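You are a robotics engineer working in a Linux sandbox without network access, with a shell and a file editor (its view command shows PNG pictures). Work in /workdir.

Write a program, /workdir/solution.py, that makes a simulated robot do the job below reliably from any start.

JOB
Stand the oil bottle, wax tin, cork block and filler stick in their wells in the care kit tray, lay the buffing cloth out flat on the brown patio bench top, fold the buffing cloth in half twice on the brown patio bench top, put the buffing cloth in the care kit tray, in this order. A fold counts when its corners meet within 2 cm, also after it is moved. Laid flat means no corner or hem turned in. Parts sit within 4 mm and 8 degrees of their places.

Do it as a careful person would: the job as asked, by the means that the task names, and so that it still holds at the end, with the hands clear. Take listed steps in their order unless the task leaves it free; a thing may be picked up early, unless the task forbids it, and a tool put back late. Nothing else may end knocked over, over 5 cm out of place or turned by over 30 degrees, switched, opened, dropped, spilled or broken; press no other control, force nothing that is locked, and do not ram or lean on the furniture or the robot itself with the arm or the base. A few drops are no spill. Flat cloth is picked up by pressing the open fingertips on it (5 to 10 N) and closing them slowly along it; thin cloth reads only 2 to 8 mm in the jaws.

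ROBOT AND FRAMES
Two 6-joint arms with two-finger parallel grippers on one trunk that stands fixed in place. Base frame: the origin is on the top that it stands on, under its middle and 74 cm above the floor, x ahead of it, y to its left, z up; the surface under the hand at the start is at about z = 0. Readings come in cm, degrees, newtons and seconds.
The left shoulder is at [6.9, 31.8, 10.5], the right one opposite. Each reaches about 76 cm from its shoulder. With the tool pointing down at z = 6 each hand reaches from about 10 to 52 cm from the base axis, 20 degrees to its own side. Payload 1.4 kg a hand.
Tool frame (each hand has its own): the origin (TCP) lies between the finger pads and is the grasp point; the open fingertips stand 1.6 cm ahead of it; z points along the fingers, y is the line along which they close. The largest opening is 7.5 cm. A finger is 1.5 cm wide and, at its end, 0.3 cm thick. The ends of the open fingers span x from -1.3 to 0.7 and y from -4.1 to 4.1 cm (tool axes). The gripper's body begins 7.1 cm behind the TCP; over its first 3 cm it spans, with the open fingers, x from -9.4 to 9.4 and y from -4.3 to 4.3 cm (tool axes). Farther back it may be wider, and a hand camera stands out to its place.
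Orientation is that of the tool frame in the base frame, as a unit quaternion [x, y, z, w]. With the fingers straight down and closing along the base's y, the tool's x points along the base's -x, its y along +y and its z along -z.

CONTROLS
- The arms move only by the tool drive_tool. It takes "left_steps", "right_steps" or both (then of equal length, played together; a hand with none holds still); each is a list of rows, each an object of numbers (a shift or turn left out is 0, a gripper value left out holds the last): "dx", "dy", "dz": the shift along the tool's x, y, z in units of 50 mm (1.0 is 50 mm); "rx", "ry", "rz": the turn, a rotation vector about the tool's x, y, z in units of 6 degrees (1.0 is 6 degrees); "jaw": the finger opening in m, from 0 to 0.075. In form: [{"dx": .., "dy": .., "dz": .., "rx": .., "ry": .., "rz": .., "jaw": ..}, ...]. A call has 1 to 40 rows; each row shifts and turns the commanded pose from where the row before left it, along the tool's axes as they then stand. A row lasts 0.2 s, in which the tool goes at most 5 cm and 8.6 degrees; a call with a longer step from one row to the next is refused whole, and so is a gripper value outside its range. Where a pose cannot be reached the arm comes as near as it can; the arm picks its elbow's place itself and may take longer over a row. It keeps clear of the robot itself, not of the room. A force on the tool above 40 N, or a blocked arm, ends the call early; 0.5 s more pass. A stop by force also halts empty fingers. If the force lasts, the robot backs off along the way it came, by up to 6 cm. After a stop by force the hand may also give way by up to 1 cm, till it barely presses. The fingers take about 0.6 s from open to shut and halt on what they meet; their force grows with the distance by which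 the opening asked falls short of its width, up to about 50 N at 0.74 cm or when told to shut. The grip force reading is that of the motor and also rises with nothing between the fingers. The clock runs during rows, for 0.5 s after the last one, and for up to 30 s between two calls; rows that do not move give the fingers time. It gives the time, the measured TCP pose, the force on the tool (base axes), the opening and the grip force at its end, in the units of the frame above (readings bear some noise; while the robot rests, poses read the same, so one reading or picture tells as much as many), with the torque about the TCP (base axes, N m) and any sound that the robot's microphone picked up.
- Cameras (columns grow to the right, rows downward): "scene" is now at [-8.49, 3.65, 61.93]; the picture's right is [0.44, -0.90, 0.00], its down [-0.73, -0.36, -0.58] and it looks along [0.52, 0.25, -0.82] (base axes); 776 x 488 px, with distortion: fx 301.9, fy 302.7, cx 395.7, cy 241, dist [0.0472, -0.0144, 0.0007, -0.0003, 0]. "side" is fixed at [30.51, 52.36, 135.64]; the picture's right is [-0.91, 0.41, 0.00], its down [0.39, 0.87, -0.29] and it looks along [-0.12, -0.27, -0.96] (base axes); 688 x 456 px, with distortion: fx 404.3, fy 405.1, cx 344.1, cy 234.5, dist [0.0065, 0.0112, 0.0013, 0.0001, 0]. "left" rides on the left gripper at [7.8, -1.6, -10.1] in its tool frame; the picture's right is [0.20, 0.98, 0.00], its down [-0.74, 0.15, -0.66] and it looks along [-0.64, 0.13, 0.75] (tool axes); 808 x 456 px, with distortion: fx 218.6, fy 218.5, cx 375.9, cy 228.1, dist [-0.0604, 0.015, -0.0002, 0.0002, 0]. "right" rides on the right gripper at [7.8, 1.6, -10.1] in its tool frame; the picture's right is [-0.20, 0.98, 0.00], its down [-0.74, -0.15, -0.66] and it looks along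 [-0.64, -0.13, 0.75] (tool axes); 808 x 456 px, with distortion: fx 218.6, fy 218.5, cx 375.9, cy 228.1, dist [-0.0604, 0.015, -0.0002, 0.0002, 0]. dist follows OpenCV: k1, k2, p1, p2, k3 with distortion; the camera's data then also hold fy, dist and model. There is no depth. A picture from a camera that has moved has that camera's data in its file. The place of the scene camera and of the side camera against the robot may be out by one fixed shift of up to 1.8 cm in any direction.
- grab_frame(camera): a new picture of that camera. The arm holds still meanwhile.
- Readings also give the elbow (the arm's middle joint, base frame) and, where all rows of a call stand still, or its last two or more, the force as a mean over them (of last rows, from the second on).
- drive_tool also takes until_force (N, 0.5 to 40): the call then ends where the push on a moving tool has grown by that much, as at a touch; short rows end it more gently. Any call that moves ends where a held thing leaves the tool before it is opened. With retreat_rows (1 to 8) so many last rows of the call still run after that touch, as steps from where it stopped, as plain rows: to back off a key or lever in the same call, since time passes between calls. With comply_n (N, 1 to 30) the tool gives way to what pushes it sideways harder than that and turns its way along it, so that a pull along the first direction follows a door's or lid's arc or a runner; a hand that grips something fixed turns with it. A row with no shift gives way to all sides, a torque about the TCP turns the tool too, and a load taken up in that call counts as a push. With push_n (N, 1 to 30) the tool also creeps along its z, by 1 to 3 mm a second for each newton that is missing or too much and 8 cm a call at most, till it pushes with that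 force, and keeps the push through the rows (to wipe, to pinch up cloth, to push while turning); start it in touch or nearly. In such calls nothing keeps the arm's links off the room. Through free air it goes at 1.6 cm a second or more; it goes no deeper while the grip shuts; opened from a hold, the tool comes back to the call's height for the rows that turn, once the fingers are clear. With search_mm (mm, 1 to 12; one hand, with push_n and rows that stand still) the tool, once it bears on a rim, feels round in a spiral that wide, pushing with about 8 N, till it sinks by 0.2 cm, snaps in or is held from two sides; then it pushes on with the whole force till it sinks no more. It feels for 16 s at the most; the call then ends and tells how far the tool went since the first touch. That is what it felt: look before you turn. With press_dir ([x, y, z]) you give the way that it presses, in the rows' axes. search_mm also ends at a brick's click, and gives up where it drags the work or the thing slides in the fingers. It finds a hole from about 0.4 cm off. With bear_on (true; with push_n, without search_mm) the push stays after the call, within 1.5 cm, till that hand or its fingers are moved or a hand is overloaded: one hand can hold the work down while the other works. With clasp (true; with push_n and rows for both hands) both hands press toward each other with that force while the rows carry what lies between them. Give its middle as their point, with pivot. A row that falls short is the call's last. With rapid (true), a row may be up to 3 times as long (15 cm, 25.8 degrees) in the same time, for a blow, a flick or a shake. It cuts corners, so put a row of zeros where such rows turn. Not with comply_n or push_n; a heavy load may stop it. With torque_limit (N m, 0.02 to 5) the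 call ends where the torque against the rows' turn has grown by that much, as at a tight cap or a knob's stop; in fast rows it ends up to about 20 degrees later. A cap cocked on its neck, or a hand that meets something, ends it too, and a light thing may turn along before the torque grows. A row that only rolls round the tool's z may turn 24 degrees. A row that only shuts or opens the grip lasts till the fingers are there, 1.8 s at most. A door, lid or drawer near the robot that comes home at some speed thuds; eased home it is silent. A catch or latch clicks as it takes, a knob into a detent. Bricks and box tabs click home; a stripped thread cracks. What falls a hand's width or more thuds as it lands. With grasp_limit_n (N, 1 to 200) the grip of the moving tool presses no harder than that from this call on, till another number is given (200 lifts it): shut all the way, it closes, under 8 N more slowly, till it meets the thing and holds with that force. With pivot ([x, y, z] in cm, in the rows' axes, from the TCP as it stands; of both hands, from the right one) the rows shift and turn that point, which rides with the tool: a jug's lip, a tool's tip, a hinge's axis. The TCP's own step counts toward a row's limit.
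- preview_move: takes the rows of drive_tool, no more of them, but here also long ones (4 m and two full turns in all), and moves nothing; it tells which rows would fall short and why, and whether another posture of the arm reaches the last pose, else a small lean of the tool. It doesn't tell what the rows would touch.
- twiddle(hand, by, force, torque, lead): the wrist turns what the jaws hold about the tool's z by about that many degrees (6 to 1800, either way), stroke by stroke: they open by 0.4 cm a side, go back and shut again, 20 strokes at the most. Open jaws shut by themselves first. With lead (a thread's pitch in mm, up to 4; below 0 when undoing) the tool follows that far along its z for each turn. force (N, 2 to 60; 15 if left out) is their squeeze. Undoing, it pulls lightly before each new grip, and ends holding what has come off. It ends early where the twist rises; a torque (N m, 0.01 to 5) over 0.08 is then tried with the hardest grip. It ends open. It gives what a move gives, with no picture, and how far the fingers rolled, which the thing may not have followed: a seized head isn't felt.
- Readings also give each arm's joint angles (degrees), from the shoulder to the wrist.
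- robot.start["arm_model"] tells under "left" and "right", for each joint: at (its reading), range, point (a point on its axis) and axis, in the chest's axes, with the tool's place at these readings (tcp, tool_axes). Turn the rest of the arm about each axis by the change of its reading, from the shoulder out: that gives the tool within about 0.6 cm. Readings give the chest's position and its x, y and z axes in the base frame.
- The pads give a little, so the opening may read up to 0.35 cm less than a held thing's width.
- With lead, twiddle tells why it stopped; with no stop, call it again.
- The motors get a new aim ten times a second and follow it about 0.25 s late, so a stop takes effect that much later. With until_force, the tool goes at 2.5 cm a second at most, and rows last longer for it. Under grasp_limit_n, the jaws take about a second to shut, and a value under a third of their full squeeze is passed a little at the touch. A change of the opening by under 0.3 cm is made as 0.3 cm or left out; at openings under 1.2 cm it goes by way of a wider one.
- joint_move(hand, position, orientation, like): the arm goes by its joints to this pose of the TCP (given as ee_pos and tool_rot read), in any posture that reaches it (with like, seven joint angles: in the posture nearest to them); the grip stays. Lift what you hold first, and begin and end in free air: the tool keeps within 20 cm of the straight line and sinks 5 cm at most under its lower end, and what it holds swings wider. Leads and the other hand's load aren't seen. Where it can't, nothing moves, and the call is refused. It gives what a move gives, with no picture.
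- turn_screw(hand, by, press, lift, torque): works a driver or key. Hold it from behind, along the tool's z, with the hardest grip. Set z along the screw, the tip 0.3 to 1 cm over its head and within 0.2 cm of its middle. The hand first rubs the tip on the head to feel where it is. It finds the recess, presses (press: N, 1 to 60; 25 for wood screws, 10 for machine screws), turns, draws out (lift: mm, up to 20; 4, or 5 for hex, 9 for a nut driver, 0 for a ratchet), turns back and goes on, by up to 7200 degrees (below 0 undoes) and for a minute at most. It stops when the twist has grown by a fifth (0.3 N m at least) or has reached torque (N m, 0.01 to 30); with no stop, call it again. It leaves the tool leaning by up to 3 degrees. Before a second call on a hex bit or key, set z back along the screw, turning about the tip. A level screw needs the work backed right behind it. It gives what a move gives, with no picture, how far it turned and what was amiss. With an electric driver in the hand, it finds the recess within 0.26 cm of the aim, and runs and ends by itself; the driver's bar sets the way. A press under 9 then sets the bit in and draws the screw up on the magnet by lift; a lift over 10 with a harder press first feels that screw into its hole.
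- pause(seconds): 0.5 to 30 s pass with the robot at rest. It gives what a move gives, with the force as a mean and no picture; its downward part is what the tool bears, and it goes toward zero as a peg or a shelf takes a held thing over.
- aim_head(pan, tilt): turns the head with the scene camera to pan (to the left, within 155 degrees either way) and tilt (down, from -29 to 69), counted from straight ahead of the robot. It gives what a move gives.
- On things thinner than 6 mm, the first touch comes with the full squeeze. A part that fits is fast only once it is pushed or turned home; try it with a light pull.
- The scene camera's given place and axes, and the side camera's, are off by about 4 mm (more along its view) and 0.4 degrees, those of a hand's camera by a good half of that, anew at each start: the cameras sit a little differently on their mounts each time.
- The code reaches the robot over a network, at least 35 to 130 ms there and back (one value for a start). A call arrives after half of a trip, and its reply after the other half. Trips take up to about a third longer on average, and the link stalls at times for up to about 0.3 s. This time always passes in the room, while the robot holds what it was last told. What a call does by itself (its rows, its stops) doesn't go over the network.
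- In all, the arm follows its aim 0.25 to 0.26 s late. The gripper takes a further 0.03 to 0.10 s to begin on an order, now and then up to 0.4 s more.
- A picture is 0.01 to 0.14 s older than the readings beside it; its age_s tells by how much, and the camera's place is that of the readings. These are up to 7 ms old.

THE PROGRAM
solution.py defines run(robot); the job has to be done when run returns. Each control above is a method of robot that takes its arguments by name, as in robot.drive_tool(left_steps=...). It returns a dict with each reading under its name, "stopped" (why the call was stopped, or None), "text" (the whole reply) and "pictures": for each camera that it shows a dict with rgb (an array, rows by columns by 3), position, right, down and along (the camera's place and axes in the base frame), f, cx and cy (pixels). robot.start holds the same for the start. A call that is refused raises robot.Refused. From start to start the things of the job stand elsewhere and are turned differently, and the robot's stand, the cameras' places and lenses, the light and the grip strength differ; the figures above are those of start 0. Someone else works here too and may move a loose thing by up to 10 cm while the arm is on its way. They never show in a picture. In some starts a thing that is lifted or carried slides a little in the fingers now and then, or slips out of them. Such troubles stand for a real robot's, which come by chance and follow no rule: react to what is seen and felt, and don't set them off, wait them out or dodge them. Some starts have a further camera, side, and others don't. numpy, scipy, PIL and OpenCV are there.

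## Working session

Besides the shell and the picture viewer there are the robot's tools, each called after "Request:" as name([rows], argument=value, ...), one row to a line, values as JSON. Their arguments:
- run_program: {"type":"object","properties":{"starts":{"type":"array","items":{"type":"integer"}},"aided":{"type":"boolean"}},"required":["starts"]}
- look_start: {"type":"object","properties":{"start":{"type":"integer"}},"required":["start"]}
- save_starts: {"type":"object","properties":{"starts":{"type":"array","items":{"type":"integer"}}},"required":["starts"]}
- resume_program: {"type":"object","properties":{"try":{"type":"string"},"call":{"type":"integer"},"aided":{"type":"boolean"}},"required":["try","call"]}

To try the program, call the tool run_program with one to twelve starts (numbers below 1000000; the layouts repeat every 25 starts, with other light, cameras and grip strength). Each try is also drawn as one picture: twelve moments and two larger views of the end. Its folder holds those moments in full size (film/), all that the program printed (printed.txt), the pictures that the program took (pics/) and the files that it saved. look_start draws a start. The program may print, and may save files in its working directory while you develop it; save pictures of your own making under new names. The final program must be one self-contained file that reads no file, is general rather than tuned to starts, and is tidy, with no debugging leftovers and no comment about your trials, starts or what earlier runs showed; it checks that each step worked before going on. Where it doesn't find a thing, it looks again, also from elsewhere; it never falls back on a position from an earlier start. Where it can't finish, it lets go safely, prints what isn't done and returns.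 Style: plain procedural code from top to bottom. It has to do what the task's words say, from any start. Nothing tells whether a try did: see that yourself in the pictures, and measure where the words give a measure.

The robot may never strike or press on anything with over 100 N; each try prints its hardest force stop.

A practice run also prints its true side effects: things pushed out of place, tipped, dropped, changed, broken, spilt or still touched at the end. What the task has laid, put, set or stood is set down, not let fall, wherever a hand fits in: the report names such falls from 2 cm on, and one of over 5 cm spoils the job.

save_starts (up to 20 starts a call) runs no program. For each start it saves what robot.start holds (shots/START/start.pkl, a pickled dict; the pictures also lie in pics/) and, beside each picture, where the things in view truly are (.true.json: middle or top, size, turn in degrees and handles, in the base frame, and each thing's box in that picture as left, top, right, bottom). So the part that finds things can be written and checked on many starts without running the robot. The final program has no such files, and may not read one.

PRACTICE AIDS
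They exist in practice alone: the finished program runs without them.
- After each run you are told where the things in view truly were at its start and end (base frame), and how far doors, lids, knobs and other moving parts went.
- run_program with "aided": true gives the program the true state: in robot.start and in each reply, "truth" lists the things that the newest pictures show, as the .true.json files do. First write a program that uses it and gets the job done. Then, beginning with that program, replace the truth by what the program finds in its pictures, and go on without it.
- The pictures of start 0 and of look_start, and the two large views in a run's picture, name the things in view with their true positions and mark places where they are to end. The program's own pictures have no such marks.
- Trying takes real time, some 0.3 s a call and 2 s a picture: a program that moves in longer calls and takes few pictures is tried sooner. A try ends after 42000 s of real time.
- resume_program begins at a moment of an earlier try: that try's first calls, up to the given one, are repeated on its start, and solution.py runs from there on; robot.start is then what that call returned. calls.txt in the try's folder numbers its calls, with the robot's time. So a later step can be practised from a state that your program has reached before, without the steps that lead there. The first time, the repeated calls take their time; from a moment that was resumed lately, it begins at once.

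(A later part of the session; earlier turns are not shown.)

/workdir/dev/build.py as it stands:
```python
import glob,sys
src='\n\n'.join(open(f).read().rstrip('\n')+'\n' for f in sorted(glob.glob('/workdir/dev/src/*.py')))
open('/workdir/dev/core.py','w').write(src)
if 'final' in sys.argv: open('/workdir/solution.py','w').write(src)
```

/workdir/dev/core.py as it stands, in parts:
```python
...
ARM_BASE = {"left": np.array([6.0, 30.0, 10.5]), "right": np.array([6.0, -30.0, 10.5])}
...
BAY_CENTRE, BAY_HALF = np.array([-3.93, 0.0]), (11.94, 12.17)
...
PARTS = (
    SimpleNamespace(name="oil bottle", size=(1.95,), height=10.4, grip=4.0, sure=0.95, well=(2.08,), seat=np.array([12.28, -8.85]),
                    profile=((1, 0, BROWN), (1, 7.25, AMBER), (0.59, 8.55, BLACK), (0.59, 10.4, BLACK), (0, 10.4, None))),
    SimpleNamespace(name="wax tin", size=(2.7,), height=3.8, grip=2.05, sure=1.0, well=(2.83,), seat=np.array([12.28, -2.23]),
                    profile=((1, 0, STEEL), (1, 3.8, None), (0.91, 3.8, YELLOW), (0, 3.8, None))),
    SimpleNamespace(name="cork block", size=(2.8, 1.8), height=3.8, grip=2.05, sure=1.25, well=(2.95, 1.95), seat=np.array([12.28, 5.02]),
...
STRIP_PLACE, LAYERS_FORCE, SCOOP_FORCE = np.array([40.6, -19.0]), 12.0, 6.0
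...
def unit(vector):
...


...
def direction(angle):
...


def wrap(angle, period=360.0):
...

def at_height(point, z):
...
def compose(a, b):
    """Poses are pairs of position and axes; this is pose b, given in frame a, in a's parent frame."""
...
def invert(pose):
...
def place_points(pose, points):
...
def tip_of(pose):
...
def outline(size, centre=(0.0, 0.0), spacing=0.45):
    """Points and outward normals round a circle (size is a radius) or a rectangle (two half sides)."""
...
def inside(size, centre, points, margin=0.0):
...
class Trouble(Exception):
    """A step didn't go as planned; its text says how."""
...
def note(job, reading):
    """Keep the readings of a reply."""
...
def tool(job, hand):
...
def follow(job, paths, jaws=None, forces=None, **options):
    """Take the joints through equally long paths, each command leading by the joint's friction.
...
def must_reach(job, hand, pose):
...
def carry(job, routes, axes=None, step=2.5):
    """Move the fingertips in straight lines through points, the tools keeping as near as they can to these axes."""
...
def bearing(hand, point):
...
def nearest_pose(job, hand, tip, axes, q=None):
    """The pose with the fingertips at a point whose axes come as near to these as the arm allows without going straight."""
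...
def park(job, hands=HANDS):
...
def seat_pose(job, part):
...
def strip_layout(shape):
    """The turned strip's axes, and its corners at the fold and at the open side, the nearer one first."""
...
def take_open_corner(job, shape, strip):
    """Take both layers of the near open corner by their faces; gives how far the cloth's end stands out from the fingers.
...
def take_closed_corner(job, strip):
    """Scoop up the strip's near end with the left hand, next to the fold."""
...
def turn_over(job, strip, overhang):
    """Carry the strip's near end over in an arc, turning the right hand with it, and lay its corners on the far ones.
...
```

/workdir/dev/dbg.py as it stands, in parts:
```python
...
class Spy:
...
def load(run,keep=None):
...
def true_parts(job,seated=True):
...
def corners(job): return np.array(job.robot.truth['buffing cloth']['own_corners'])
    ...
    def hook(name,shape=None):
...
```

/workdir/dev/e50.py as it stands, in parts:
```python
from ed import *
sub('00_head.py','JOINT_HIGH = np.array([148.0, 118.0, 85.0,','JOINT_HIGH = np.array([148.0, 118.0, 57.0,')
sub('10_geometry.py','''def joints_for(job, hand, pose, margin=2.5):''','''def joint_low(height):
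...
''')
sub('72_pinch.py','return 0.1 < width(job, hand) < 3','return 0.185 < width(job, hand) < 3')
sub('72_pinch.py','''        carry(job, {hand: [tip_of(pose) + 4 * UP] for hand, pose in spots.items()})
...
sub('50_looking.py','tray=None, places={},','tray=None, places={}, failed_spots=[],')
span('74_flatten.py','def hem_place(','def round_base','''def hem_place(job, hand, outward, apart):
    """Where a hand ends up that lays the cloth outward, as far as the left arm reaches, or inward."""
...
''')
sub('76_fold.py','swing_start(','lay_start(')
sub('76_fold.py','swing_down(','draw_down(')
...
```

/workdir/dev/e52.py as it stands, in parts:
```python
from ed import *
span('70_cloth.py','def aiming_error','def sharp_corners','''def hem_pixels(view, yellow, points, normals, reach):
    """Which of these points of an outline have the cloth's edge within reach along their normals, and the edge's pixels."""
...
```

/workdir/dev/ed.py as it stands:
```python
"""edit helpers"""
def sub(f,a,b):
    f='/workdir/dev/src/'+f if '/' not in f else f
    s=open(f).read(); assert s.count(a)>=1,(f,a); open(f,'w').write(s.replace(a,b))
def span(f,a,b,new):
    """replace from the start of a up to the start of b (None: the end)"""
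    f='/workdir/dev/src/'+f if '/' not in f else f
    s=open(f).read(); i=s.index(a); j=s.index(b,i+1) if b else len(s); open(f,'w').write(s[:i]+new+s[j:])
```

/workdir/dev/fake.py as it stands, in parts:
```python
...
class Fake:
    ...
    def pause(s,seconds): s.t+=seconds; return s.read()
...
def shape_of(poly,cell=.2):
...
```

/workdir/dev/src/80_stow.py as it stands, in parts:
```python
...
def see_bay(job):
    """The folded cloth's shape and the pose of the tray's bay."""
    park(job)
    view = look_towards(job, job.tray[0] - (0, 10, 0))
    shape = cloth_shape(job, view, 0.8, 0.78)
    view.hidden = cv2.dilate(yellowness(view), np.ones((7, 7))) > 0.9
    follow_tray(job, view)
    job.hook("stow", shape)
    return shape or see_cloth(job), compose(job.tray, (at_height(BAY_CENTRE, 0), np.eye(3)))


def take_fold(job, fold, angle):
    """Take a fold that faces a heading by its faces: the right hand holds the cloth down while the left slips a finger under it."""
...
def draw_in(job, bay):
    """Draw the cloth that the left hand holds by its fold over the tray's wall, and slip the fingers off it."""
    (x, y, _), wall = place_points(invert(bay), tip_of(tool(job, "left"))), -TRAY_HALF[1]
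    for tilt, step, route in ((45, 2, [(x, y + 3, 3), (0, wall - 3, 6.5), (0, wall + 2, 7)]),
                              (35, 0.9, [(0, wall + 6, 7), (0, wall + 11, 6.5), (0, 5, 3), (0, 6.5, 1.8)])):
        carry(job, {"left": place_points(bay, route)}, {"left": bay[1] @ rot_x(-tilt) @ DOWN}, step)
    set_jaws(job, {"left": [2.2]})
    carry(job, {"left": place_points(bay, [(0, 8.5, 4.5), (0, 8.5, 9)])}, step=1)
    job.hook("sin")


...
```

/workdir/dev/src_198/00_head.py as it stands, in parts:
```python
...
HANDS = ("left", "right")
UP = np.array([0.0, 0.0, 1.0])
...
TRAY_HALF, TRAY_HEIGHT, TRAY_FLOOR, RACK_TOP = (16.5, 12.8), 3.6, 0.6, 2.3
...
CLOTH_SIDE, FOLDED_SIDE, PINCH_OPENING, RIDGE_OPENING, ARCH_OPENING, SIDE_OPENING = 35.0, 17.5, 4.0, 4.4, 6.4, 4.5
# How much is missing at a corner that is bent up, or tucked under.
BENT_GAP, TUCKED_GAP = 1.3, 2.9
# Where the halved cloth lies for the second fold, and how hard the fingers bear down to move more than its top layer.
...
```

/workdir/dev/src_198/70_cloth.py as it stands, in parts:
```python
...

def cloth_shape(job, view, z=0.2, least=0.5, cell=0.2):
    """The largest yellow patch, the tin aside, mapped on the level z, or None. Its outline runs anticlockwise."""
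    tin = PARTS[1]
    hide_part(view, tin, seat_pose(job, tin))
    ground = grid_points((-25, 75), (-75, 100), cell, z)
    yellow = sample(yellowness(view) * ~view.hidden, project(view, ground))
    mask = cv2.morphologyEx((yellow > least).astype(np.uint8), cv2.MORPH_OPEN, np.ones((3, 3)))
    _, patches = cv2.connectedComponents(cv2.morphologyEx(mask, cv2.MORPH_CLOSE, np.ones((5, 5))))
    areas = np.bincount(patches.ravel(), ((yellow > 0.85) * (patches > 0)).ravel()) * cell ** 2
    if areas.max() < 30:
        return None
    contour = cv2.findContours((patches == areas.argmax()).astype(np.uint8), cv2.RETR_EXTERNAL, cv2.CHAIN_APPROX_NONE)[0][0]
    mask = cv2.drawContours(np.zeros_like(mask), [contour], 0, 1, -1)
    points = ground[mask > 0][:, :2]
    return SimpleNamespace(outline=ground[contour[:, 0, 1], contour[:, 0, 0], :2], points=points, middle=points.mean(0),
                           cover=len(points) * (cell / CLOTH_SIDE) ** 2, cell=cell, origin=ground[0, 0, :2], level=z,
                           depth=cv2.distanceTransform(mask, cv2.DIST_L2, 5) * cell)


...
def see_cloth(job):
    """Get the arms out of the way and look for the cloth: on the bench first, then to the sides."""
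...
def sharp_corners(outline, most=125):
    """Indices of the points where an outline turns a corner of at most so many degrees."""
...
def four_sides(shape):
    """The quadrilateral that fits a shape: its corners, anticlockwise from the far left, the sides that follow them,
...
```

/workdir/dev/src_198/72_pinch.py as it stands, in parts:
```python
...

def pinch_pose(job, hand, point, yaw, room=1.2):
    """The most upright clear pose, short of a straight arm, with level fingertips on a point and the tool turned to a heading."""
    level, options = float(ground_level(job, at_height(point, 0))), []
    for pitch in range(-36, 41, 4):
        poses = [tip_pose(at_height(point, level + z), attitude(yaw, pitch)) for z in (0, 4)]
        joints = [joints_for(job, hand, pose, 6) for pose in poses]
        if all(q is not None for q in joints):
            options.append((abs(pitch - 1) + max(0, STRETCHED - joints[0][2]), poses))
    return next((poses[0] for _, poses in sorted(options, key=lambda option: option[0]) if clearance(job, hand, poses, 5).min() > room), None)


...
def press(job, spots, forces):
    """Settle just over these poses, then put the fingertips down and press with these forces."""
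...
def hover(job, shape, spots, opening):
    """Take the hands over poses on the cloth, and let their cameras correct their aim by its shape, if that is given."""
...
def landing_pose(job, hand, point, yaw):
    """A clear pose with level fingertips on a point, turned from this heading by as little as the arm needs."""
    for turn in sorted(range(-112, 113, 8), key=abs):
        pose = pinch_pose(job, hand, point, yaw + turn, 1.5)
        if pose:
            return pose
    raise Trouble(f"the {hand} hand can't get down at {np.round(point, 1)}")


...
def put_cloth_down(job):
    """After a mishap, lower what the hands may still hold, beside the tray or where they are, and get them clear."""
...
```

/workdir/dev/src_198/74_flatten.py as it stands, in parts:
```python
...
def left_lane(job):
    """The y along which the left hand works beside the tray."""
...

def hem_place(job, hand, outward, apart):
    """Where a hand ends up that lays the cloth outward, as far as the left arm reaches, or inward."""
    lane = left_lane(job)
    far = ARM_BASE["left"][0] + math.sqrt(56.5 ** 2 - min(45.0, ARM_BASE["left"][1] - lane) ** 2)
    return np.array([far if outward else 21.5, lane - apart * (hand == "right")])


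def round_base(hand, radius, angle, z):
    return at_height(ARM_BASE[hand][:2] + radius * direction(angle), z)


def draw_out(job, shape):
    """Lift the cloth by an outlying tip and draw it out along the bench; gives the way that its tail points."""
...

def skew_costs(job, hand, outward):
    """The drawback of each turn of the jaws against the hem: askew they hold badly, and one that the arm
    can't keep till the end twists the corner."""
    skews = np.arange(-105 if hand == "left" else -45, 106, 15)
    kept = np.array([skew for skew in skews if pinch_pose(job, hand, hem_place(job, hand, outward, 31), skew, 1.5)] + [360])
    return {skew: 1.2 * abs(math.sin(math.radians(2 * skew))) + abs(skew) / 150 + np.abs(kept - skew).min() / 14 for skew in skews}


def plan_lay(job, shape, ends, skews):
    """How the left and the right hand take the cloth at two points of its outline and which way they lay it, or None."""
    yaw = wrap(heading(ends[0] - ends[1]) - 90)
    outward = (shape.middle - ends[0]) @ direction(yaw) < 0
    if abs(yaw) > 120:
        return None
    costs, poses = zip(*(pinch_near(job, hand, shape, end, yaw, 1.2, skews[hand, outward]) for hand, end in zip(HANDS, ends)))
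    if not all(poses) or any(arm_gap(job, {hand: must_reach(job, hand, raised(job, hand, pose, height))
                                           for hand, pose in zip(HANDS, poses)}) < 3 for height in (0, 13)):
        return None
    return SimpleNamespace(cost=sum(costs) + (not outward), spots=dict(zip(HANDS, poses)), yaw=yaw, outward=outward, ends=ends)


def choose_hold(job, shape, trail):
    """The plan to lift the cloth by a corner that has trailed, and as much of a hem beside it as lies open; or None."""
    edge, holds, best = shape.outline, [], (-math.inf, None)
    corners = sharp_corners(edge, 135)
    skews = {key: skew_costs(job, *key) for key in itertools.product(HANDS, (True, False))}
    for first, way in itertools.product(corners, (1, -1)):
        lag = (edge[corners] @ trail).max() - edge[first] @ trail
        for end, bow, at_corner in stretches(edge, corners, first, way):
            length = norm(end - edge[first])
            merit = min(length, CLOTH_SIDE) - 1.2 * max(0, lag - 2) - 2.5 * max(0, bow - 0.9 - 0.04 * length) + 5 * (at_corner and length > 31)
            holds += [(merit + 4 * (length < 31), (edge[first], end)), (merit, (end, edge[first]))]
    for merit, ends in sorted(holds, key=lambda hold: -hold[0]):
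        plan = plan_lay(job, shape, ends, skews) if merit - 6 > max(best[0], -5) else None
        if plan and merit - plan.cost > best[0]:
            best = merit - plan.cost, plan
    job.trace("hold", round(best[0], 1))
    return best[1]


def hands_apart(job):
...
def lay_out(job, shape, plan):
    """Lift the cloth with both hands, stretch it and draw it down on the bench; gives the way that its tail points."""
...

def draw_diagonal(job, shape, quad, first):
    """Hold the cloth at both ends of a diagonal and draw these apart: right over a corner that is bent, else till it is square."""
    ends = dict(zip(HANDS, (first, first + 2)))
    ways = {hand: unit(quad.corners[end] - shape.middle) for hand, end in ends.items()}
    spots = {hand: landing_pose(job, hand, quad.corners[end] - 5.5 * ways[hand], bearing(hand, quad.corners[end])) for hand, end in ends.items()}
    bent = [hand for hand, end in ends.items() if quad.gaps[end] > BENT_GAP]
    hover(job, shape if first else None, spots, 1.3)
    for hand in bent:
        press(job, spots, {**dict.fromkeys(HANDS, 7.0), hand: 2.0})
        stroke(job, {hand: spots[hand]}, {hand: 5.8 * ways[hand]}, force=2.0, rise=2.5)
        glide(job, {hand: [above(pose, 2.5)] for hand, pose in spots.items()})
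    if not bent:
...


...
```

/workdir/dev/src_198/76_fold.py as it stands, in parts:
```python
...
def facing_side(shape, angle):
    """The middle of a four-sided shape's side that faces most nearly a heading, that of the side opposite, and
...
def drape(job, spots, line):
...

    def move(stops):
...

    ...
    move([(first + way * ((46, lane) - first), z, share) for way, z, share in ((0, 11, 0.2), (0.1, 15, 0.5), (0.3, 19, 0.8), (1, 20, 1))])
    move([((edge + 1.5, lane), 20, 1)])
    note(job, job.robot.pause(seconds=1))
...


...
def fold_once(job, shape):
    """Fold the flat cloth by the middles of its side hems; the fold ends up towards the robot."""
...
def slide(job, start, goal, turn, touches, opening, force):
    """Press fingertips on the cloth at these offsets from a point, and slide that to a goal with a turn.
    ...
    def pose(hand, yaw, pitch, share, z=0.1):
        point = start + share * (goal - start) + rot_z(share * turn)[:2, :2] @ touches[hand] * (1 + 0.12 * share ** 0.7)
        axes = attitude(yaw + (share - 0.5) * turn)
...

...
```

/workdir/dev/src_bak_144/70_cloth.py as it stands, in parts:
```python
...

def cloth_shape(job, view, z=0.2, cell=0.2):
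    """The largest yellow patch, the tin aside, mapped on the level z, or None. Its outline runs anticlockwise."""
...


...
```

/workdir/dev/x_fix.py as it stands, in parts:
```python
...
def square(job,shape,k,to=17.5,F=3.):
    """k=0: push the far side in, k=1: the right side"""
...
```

```bash
cd /workdir/dev; python3 - <<'E'
from ed import *
f='70_cloth.py'
sub(f,'def cloth_shape(job, view, z=0.2, least=0.5, cell=0.2):','def cloth_shape(job, view, z=0.2, cell=0.2):')
sub(f,'''    mask = cv2.morphologyEx((yellow > least)''','''    on_pale_wood = inside(TRAY_HALF, (2, 0), place_points(invert(job.tray), ground), np.array([-3, -1.5]))
    mask = cv2.morphologyEx((yellow > np.where(on_pale_wood, 0.75, 0.5))''')
sub('80_stow.py','cloth_shape(job, view, 0.8, 0.78)','cloth_shape(job, view, 0.8)')
f='72_pinch.py'
sub(f,'room=1.2','room=1.6'); sub(f,'0.185 <','0.165 <')
f='74_flatten.py'
span(f,'def draw_diagonal',None,'''def draw_square(job, shape, quad):
    """Press on the flat cloth near both ends of its shorter diagonal, and draw these apart."""
    first = int(quad.shear > 0)
    ends = dict(zip(HANDS, quad.corners[first::2]))
    ways = {hand: unit(end - shape.middle) for hand, end in ends.items()}
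    spots = {hand: landing_pose(job, hand, end - 7 * ways[hand], bearing(hand, end)) for hand, end in ends.items()}
    hover(job, None, spots, 1.3)
    wanted = hands_apart(job) + 0.7 * abs(quad.shear) + 0.5
    press(job, spots, dict.fromkeys(HANDS, 2.5))
    for extra in np.arange(0.5, 4.2, 0.3):
        job.trace("  pull", round(extra, 1), round(hands_apart(job) - wanted, 2))
        if hands_apart(job) > wanted:
            break
        follow(job, {hand: [must_reach(job, hand, nearest_pose(job, hand, tip_of(pose) + at_height(extra * ways[hand], 0.1), pose[1], job.q[hand]))]
                     for hand, pose in spots.items()}, forces=dict.fromkeys(HANDS, [2.5]))
    carry(job, {hand: [tip_of(tool(job, hand)) + 5 * UP] for hand in HANDS}, step=2)


def turn_round(job, shape, turn, radius):
    """Turn the cloth where it lies, by two fingertips so far from its middle."""
    touch = radius * direction(90 - turn / 2)
    slide(job, shape.middle, np.array([job.edge - 26, left_lane(job) - 19]), turn, {"left": touch, "right": -touch}, 0, 5.0)


def hold_other_hem(job, shape):
    """Turn the spread cloth till a side hem faces the robot, and the worse of the near corners has gone to the far side.

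    Gives its shape then, and the plan to lay it by that hem or None.
    """
    quad = four_sides(shape)
    angle = facing_side(shape, 90 if quad.gaps[2] - quad.gaps[1] + (quad.sides[0] - quad.sides[2]) / 2 > 0.8 else -90)[2]
    for _ in range(4):
        turn = np.clip(1.15 * wrap(180 - angle), -65, 65)
        turn_round(job, shape, turn, 12)
        shape = see_cloth(job)
        job.hook("turned", shape)
        angle = facing_side(shape, angle + 0.75 * turn)[2]
        ends = [shape.outline[np.argmax(shape.outline @ direction(angle + side))] for side in (-45, 45)]
        plan = plan_lay(job, shape, ends, skew_costs(job)) if abs(wrap(180 - angle)) < 38 else None
        if plan:
            return shape, plan
    return shape, choose_hold(job, shape, direction(angle))


def spread_square(shape):
    """The quadrilateral of a cloth that is spread out with no corner or hem turned in, else None."""
    quad = four_sides(shape) if shape.cover > 0.97 else None
    return quad if quad and 33.6 < quad.sides.min() and quad.sides.max() < 38 and quad.gaps.max() < CORNER_GAP else None


def lay_flat(job):
    """Lift and lay the cloth, each time by corners that trailed the time before, till it is seen to lie flat and square.

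    A corner or hem that is tucked under is made to trail over the bench's edge, which hooks it out.
    """
    trail, smoothed, best, stalls = np.zeros(2), 0, 0.0, 0
    for _ in range(60):
        try:
            shape = see_cloth(job)
            job.hook("flat", shape)
            best, stalls = (shape.cover, 0) if shape.cover > best + 0.03 else (best, stalls + 1)
            quad = spread_square(shape)
            if quad and shape.cover > 0.99 and quad.sides.min() > 34.2 and abs(quad.shear) < 0.5 + 0.15 * smoothed:
                return shape
            if quad and smoothed < 3:
                smoothed += 1
                draw_square(job, shape, quad)
                continue
            if trail[0] > 0.95 and shape.cover > 0.86:
                trail = -trail
                shape, plan = hold_other_hem(job, shape)
            elif stalls >= 3 and 0.42 < shape.cover < 0.86:
                trail, best = np.zeros(2), 0.0
                job.trace("turn round")
                turn_round(job, shape, -80, 9)
                continue
            else:
                plan = choose_hold(job, shape, trail) if shape.middle[1] < 25 else None
            if plan:
                job.trace("lay", np.array(plan.ends).round().tolist(), round(plan.yaw), plan.outward)
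            trail = lay_out(job, shape, plan) if plan else draw_out(job, shape)
            smoothed, job.failed_spots = 0, []
        except Trouble as trouble:
            job.trace("TROUBLE", trouble)
            put_cloth_down(job)
    raise Trouble("the cloth doesn't come to lie flat")
''')
span(f,'def skew_costs','def plan_lay','''def skew_costs(job):
    """For each hand and way of laying, the drawback of each turn of the jaws against the hem: askew they hold badly,
    and one that the arm can't keep till the end twists the corner."""
    costs = {}
    for hand, outward in itertools.product(HANDS, (True, False)):
        skews = np.arange(-105 if hand == "left" else -45, 106, 15)
        kept = np.array([skew for skew in skews if pinch_pose(job, hand, hem_place(job, hand, outward, 31), skew)] + [360])
        costs[hand, outward] = {skew: 1.2 * abs(math.sin(math.radians(2 * skew))) + abs(skew) / 150 + np.abs(kept - skew).min() / 14
                                for skew in skews}
    return costs


''')
sub(f,'''    corners = sharp_corners(edge, 135)
    skews = {key: skew_costs(job, *key) for key in itertools.product(HANDS, (True, False))}
''','''    corners, skews = sharp_corners(edge, 135), skew_costs(job)
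''')
f='72_pinch.py'
sub(f,'def pinch_pose(job, hand, point, yaw, room=1.6):','def pinch_pose(job, hand, point, yaw):'); sub(f,'.min() > room','.min() > 1.5'); sub(f,'yaw + turn, 1.5)','yaw + turn)')
f='00_head.py'
sub(f,'''# How much is missing at a corner that is bent up, or tucked under.
BENT_GAP, TUCKED_GAP = 1.3, 2.9''','''# How much may seem to be missing at a corner that isn't turned in.
CORNER_GAP = 1.3''')
f='76_fold.py'
span(f,'    move([((edge + 1.5, lane), 20, 1)])','    set_jaws','''    move([((edge + 4.5, lane + 2), 20, 1)])
    note(job, job.robot.pause(seconds=1))
    job.hook("hang")
    move([((edge + 4.5, lane + 1), 13, 1)] + [((x, lane), z, 1) for x, z in ((edge + 1.5, 9), (edge - 4, 9.5), (edge - 21, 9), (29, 4.5))])
''')
sub(f,'(1 + 0.12 * share ** 0.7)','(1 + 0.1 * share ** 0.7)')
E
python3 build.py; cat > t144.py <<'E'
import dbg; dbg.log=lambda *a,**k:None
from fake import *
for tray in ((32.5,12),(27.5,12),(32.5,22)):
    job=pickle.load(open('../runs/195_start130/job_70.pkl','rb')); job.trace=lambda *a,**k:None; job.hook=lambda *a:None; F=Fake(job); job.tray=(np.array([*tray,0.]),job.tray[1]); true_parts(job); job.edge=tray[0]+30
    def see(tag): R=np.vstack(F.rows); F.rows=[]; print(tray,tag,'gap,clL,clR',R[:,6:9].min(0).round(1),'tilt',R[:,9:].max(0).round())
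    lane=left_lane(job); S=shape_of([(55,lane+3),(20,lane+3),(20,lane-32),(55,lane-32)])
    core.see_fold=lambda *a:None; core.see_cloth=lambda job:S
    for t in (-65,65): park(job); turn_round(job,S,t,12); see(f'turn{t}')
    for s in (-1,1): park(job); q=four_sides(S); q.shear=s; draw_square(job,S,q); see('square')
    park(job); fold_once(job,S); see('fold')
E
python3 t144.py
```

```text
  press {'left': 5.0, 'right': 5.0} (array([ 0. ,  0.6, -1.6]), [0, 0, 0]) (array([-0.2,  0.1, -1. ]), [0, 0, 0])
(32.5, 12) turn-65 gap,clL,clR [9.1 1.2 3.6] tilt [30. 30.]
  press {'left': 5.0, 'right': 5.0} (array([-1. ,  1.3, -2.4]), [0, 0, 0]) (array([-0.3, -0.2, -0.5]), [0, 0, 0])
(32.5, 12) turn65 gap,clL,clR [8.2 1.7 3.6] tilt [31. 30.]
  press {'left': 2.5, 'right': 2.5} (array([-0.8,  0.6, -1.4]), [0, 0, 0]) (array([-0.1, -0.1, -0.1]), [0, 0, 0])
(32.5, 12) square gap,clL,clR [7.7 1.5 2.9] tilt [38. 30.]
  press {'left': 2.5, 'right': 2.5} (array([-0. ,  0. , -0.6]), [0, 0, 0]) (array([-0.1, -0. , -0.6]), [0, 0, 0])
(32.5, 12) square gap,clL,clR [5.5 2.3 2.9] tilt [34. 30.]
  press {'left': 7.0, 'right': 7.0} (array([-0.7,  0.6, -2.2]), [0, 0, 0]) (array([-1.2,  0.6, -1.2]), [0, 0, 0])
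  pinch left [38.  -5.4] yaw -90 tilt 8 off [-0.4  0.4 -1.2] w 0.24
  pinch right [ 37.5 -37.2] yaw 90 tilt 0 off [-0.7  0.4 -0.7] w 0.24
(32.5, 12) fold gap,clL,clR [6.3 1.4 3.3] tilt [65. 41.]
  press {'left': 5.0, 'right': 5.0} (array([-0. ,  0.5, -1.6]), [0, 0, 0]) (array([-0.2,  0.1, -1. ]), [0, 0, 0])
(27.5, 12) turn-65 gap,clL,clR [7.5 1.8 3.6] tilt [30. 30.]
  press {'left': 5.0, 'right': 5.0} (array([-1. ,  1.2, -2.4]), [0, 0, 0]) (array([-0.3, -0.2, -0.5]), [0, 0, 0])
(27.5, 12) turn65 gap,clL,clR [6.2 1.7 3.8] tilt [30. 30.]
  press {'left': 2.5, 'right': 2.5} (array([-0.8,  0.7, -1.5]), [0, 0, 0]) (array([-0.1, -0.1, -0.1]), [0, 0, 0])
(27.5, 12) square gap,clL,clR [6.1 0.8 2.9] tilt [40. 30.]
  press {'left': 2.5, 'right': 2.5} (array([-0. ,  0. , -0.6]), [0, 0, 0]) (array([-0.1, -0. , -0.6]), [0, 0, 0])
(27.5, 12) square gap,clL,clR [5.5 2.5 2.9] tilt [38. 30.]
  press {'left': 4.0, 'right': 4.0} (array([ 0. ,  0.5, -1.3]), [0, 0, 0]) (array([-0.4, -0.2, -0.4]), [0, 0, 0])
  press {'left': 4.0, 'right': 4.0} (array([ 0. ,  0.5, -1.3]), [0, 0, 0]) (array([-0.4, -0.2, -0.4]), [0, 0, 0])
  press {'left': 4.0, 'right': 4.0} (array([ 0. ,  0.5, -1.3]), [0, 0, 0]) (array([-0.4, -0.2, -0.4]), [0, 0, 0])
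  press {'left': 4.0, 'right': 4.0} (array([ 0. ,  0.5, -1.3]), [0, 0, 0]) (array([-0.4, -0.2, -0.4]), [0, 0, 0])Traceback (most recent call last):
  File "/workdir/dev/t144.py", line 10, in <module>
    park(job); fold_once(job,S); see('fold')
               ~~~~~~~~~^^^^^^^
  File "/workdir/dev/core.py", line 2077, in fold_once
    raise Trouble("the cloth is out of reach")
core.Trouble: the cloth is out of reach
```

```bash
cd /workdir/dev; python3 - <<'E'
from ed import *
f='74_flatten.py'
span(f,'def hem_place','def round_base','''def hem_place(job, hand, outward, apart):
    """Where a hand ends up that lays the cloth outward, as far as the left arm reaches, or inward, such that
    the left hand's camera will clear the bottle when it takes the cloth's middle."""
    lane, bottle = left_lane(job), seat_pose(job, PARTS[0])[0]
    far = ARM_BASE["left"][0] + math.sqrt(56.5 ** 2 - min(45.0, ARM_BASE["left"][1] - lane) ** 2)
    return np.array((far, lane) if outward else (21.5, min(lane, bottle[1] - 15 + abs(bottle[0] - 40)))) - (0, apart * (hand == "right"))


''')
E
python3 build.py; cat > t144.py <<'E'
from fake import *
import dbg; dbg.log=lambda *a,**k:None
core.find_corner=lambda job,hand,g,o:at_height(g,0); core.find_arch=lambda job,s,g:(g+.3*UP,.5)
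for tray in ((32.5,12),(27.5,12),(32.5,22)):
    job=pickle.load(open('../runs/195_start130/job_70.pkl','rb')); job.trace=lambda *a,**k:None; job.hook=lambda *a:None; F=Fake(job); job.tray=(np.array([*tray,0.]),job.tray[1]); true_parts(job); job.edge=tray[0]+30
    def see(tag): R=np.vstack(F.rows); F.rows=[]; print(tray,tag,'gap,clL,clR',R[:,6:9].min(0).round(1),'at',R[R[:,7].argmin(),:3].round(),R[R[:,8].argmin(),3:6].round(),'tilt',R[:,9:].max(0).round())
    lane=hem_place(job,'left',False,0)[1]; S=shape_of([(55,lane+3),(20,lane+3),(20,lane-32),(55,lane-32)])
    core.see_fold=lambda *a:None; core.see_cloth=lambda job:S
    park(job); lay_out(job,S,choose_hold(job,S,np.array([-1,0]))); see('in')
    park(job); fold_once(job,S); see('fold')
    lane=left_lane(job); park(job); slide(job,np.array([36.,lane-16]),STRIP_PLACE,-93,{h:3*direction(180)+12*direction(180+s) for h,s in zip(HANDS,(-90,90))},0,5.); see('turn')
    S=shape_of([(58.3,-10),(22.9,-10),(22.9,-28),(58.3,-28)]); st=strip_layout(S); job.berth=-5; park(job)
    o=take_open_corner(job,S,st); see('open'); take_closed_corner(job,st); see('closed'); turn_over(job,st,o); see('over')
    bay=compose(job.tray,(at_height(BAY_CENTRE,0),np.eye(3))); ready=np.array([max(bay[0][0], 26.5), min(bay[0][1] - 30, -15.5)]); park(job); take_fold(job,ready,90); see('take'); draw_in(job,bay); see('in'); park(job); see('park')
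E
python3 t144.py
```

```text
(32.5, 12) in gap,clL,clR [14.6  1.4  1.9] at [22. -6. -1.] [ 21. -36.   4.] tilt [89. 70.]
(32.5, 12) fold gap,clL,clR [13.2  1.4  3.1] at [55. -8.  9.] [ 22. -38.   6.] tilt [65. 41.]
(32.5, 12) turn gap,clL,clR [ 5.7 -1.3  1.6] at [ 48. -10.  -3.] [ 27. -31.  -1.] tilt [32. 30.]
(32.5, 12) open gap,clL,clR [-2.6 -4.  -0.1] at [ 28. -19.  -7.] [ 30. -29.   1.] tilt [39. 66.]
(32.5, 12) closed gap,clL,clR [-0.2  2.3  0.9] at [ 24. -10.  -2.] [ 25. -24.   2.] tilt [36. 66.]
(32.5, 12) over gap,clL,clR [9.2 2.2 0.3] at [ 47. -12.   7.] [ 51. -25.   2.] tilt [34. 70.]
(32.5, 12) take gap,clL,clR [-1.1  0.8  3.6] at [ 29. -18.   2.] [ 28. -25.  -0.] tilt [62. 47.]
(32.5, 12) in gap,clL,clR [18.1  1.2 13.9] at [29. 19.  2.] [ 17. -59.  23.] tilt [60. 30.]
(32.5, 12) park gap,clL,clR [46.7  5.1 13.9] at [29. 21.  9.] [ 17. -59.  23.] tilt [34. 30.]
(27.5, 12) in gap,clL,clR [10.6  2.5  1.6] at [ 21. -11.  -2.] [ 21. -40.  -1.] tilt [85. 64.]Traceback (most recent call last):
  File "/workdir/dev/t144.py", line 10, in <module>
    park(job); fold_once(job,S); see('fold')
               ~~~~~~~~~^^^^^^^
  File "/workdir/dev/core.py", line 2078, in fold_once
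    raise Trouble("the cloth is out of reach")
core.Trouble: the cloth is out of reach
```

```bash
cd /workdir; wc -l dev/src/*; ls runs | tail -5
```

```text
    77 dev/src/00_head.py
   247 dev/src/10_geometry.py
    83 dev/src/20_hand.py
   157 dev/src/30_tray.py
   276 dev/src/40_motion.py
   115 dev/src/50_looking.py
   172 dev/src/60_part_sight.py
    91 dev/src/62_parts.py
   223 dev/src/64_stand.py
   148 dev/src/70_cloth.py
   162 dev/src/72_pinch.py
   212 dev/src/74_flatten.py
   128 dev/src/76_fold.py
   240 dev/src/78_flip.py
    75 dev/src/80_stow.py
    19 dev/src/90_run.py
  2425 total
198_start130
199_start130
200_start130
201_start130
202_start130
```

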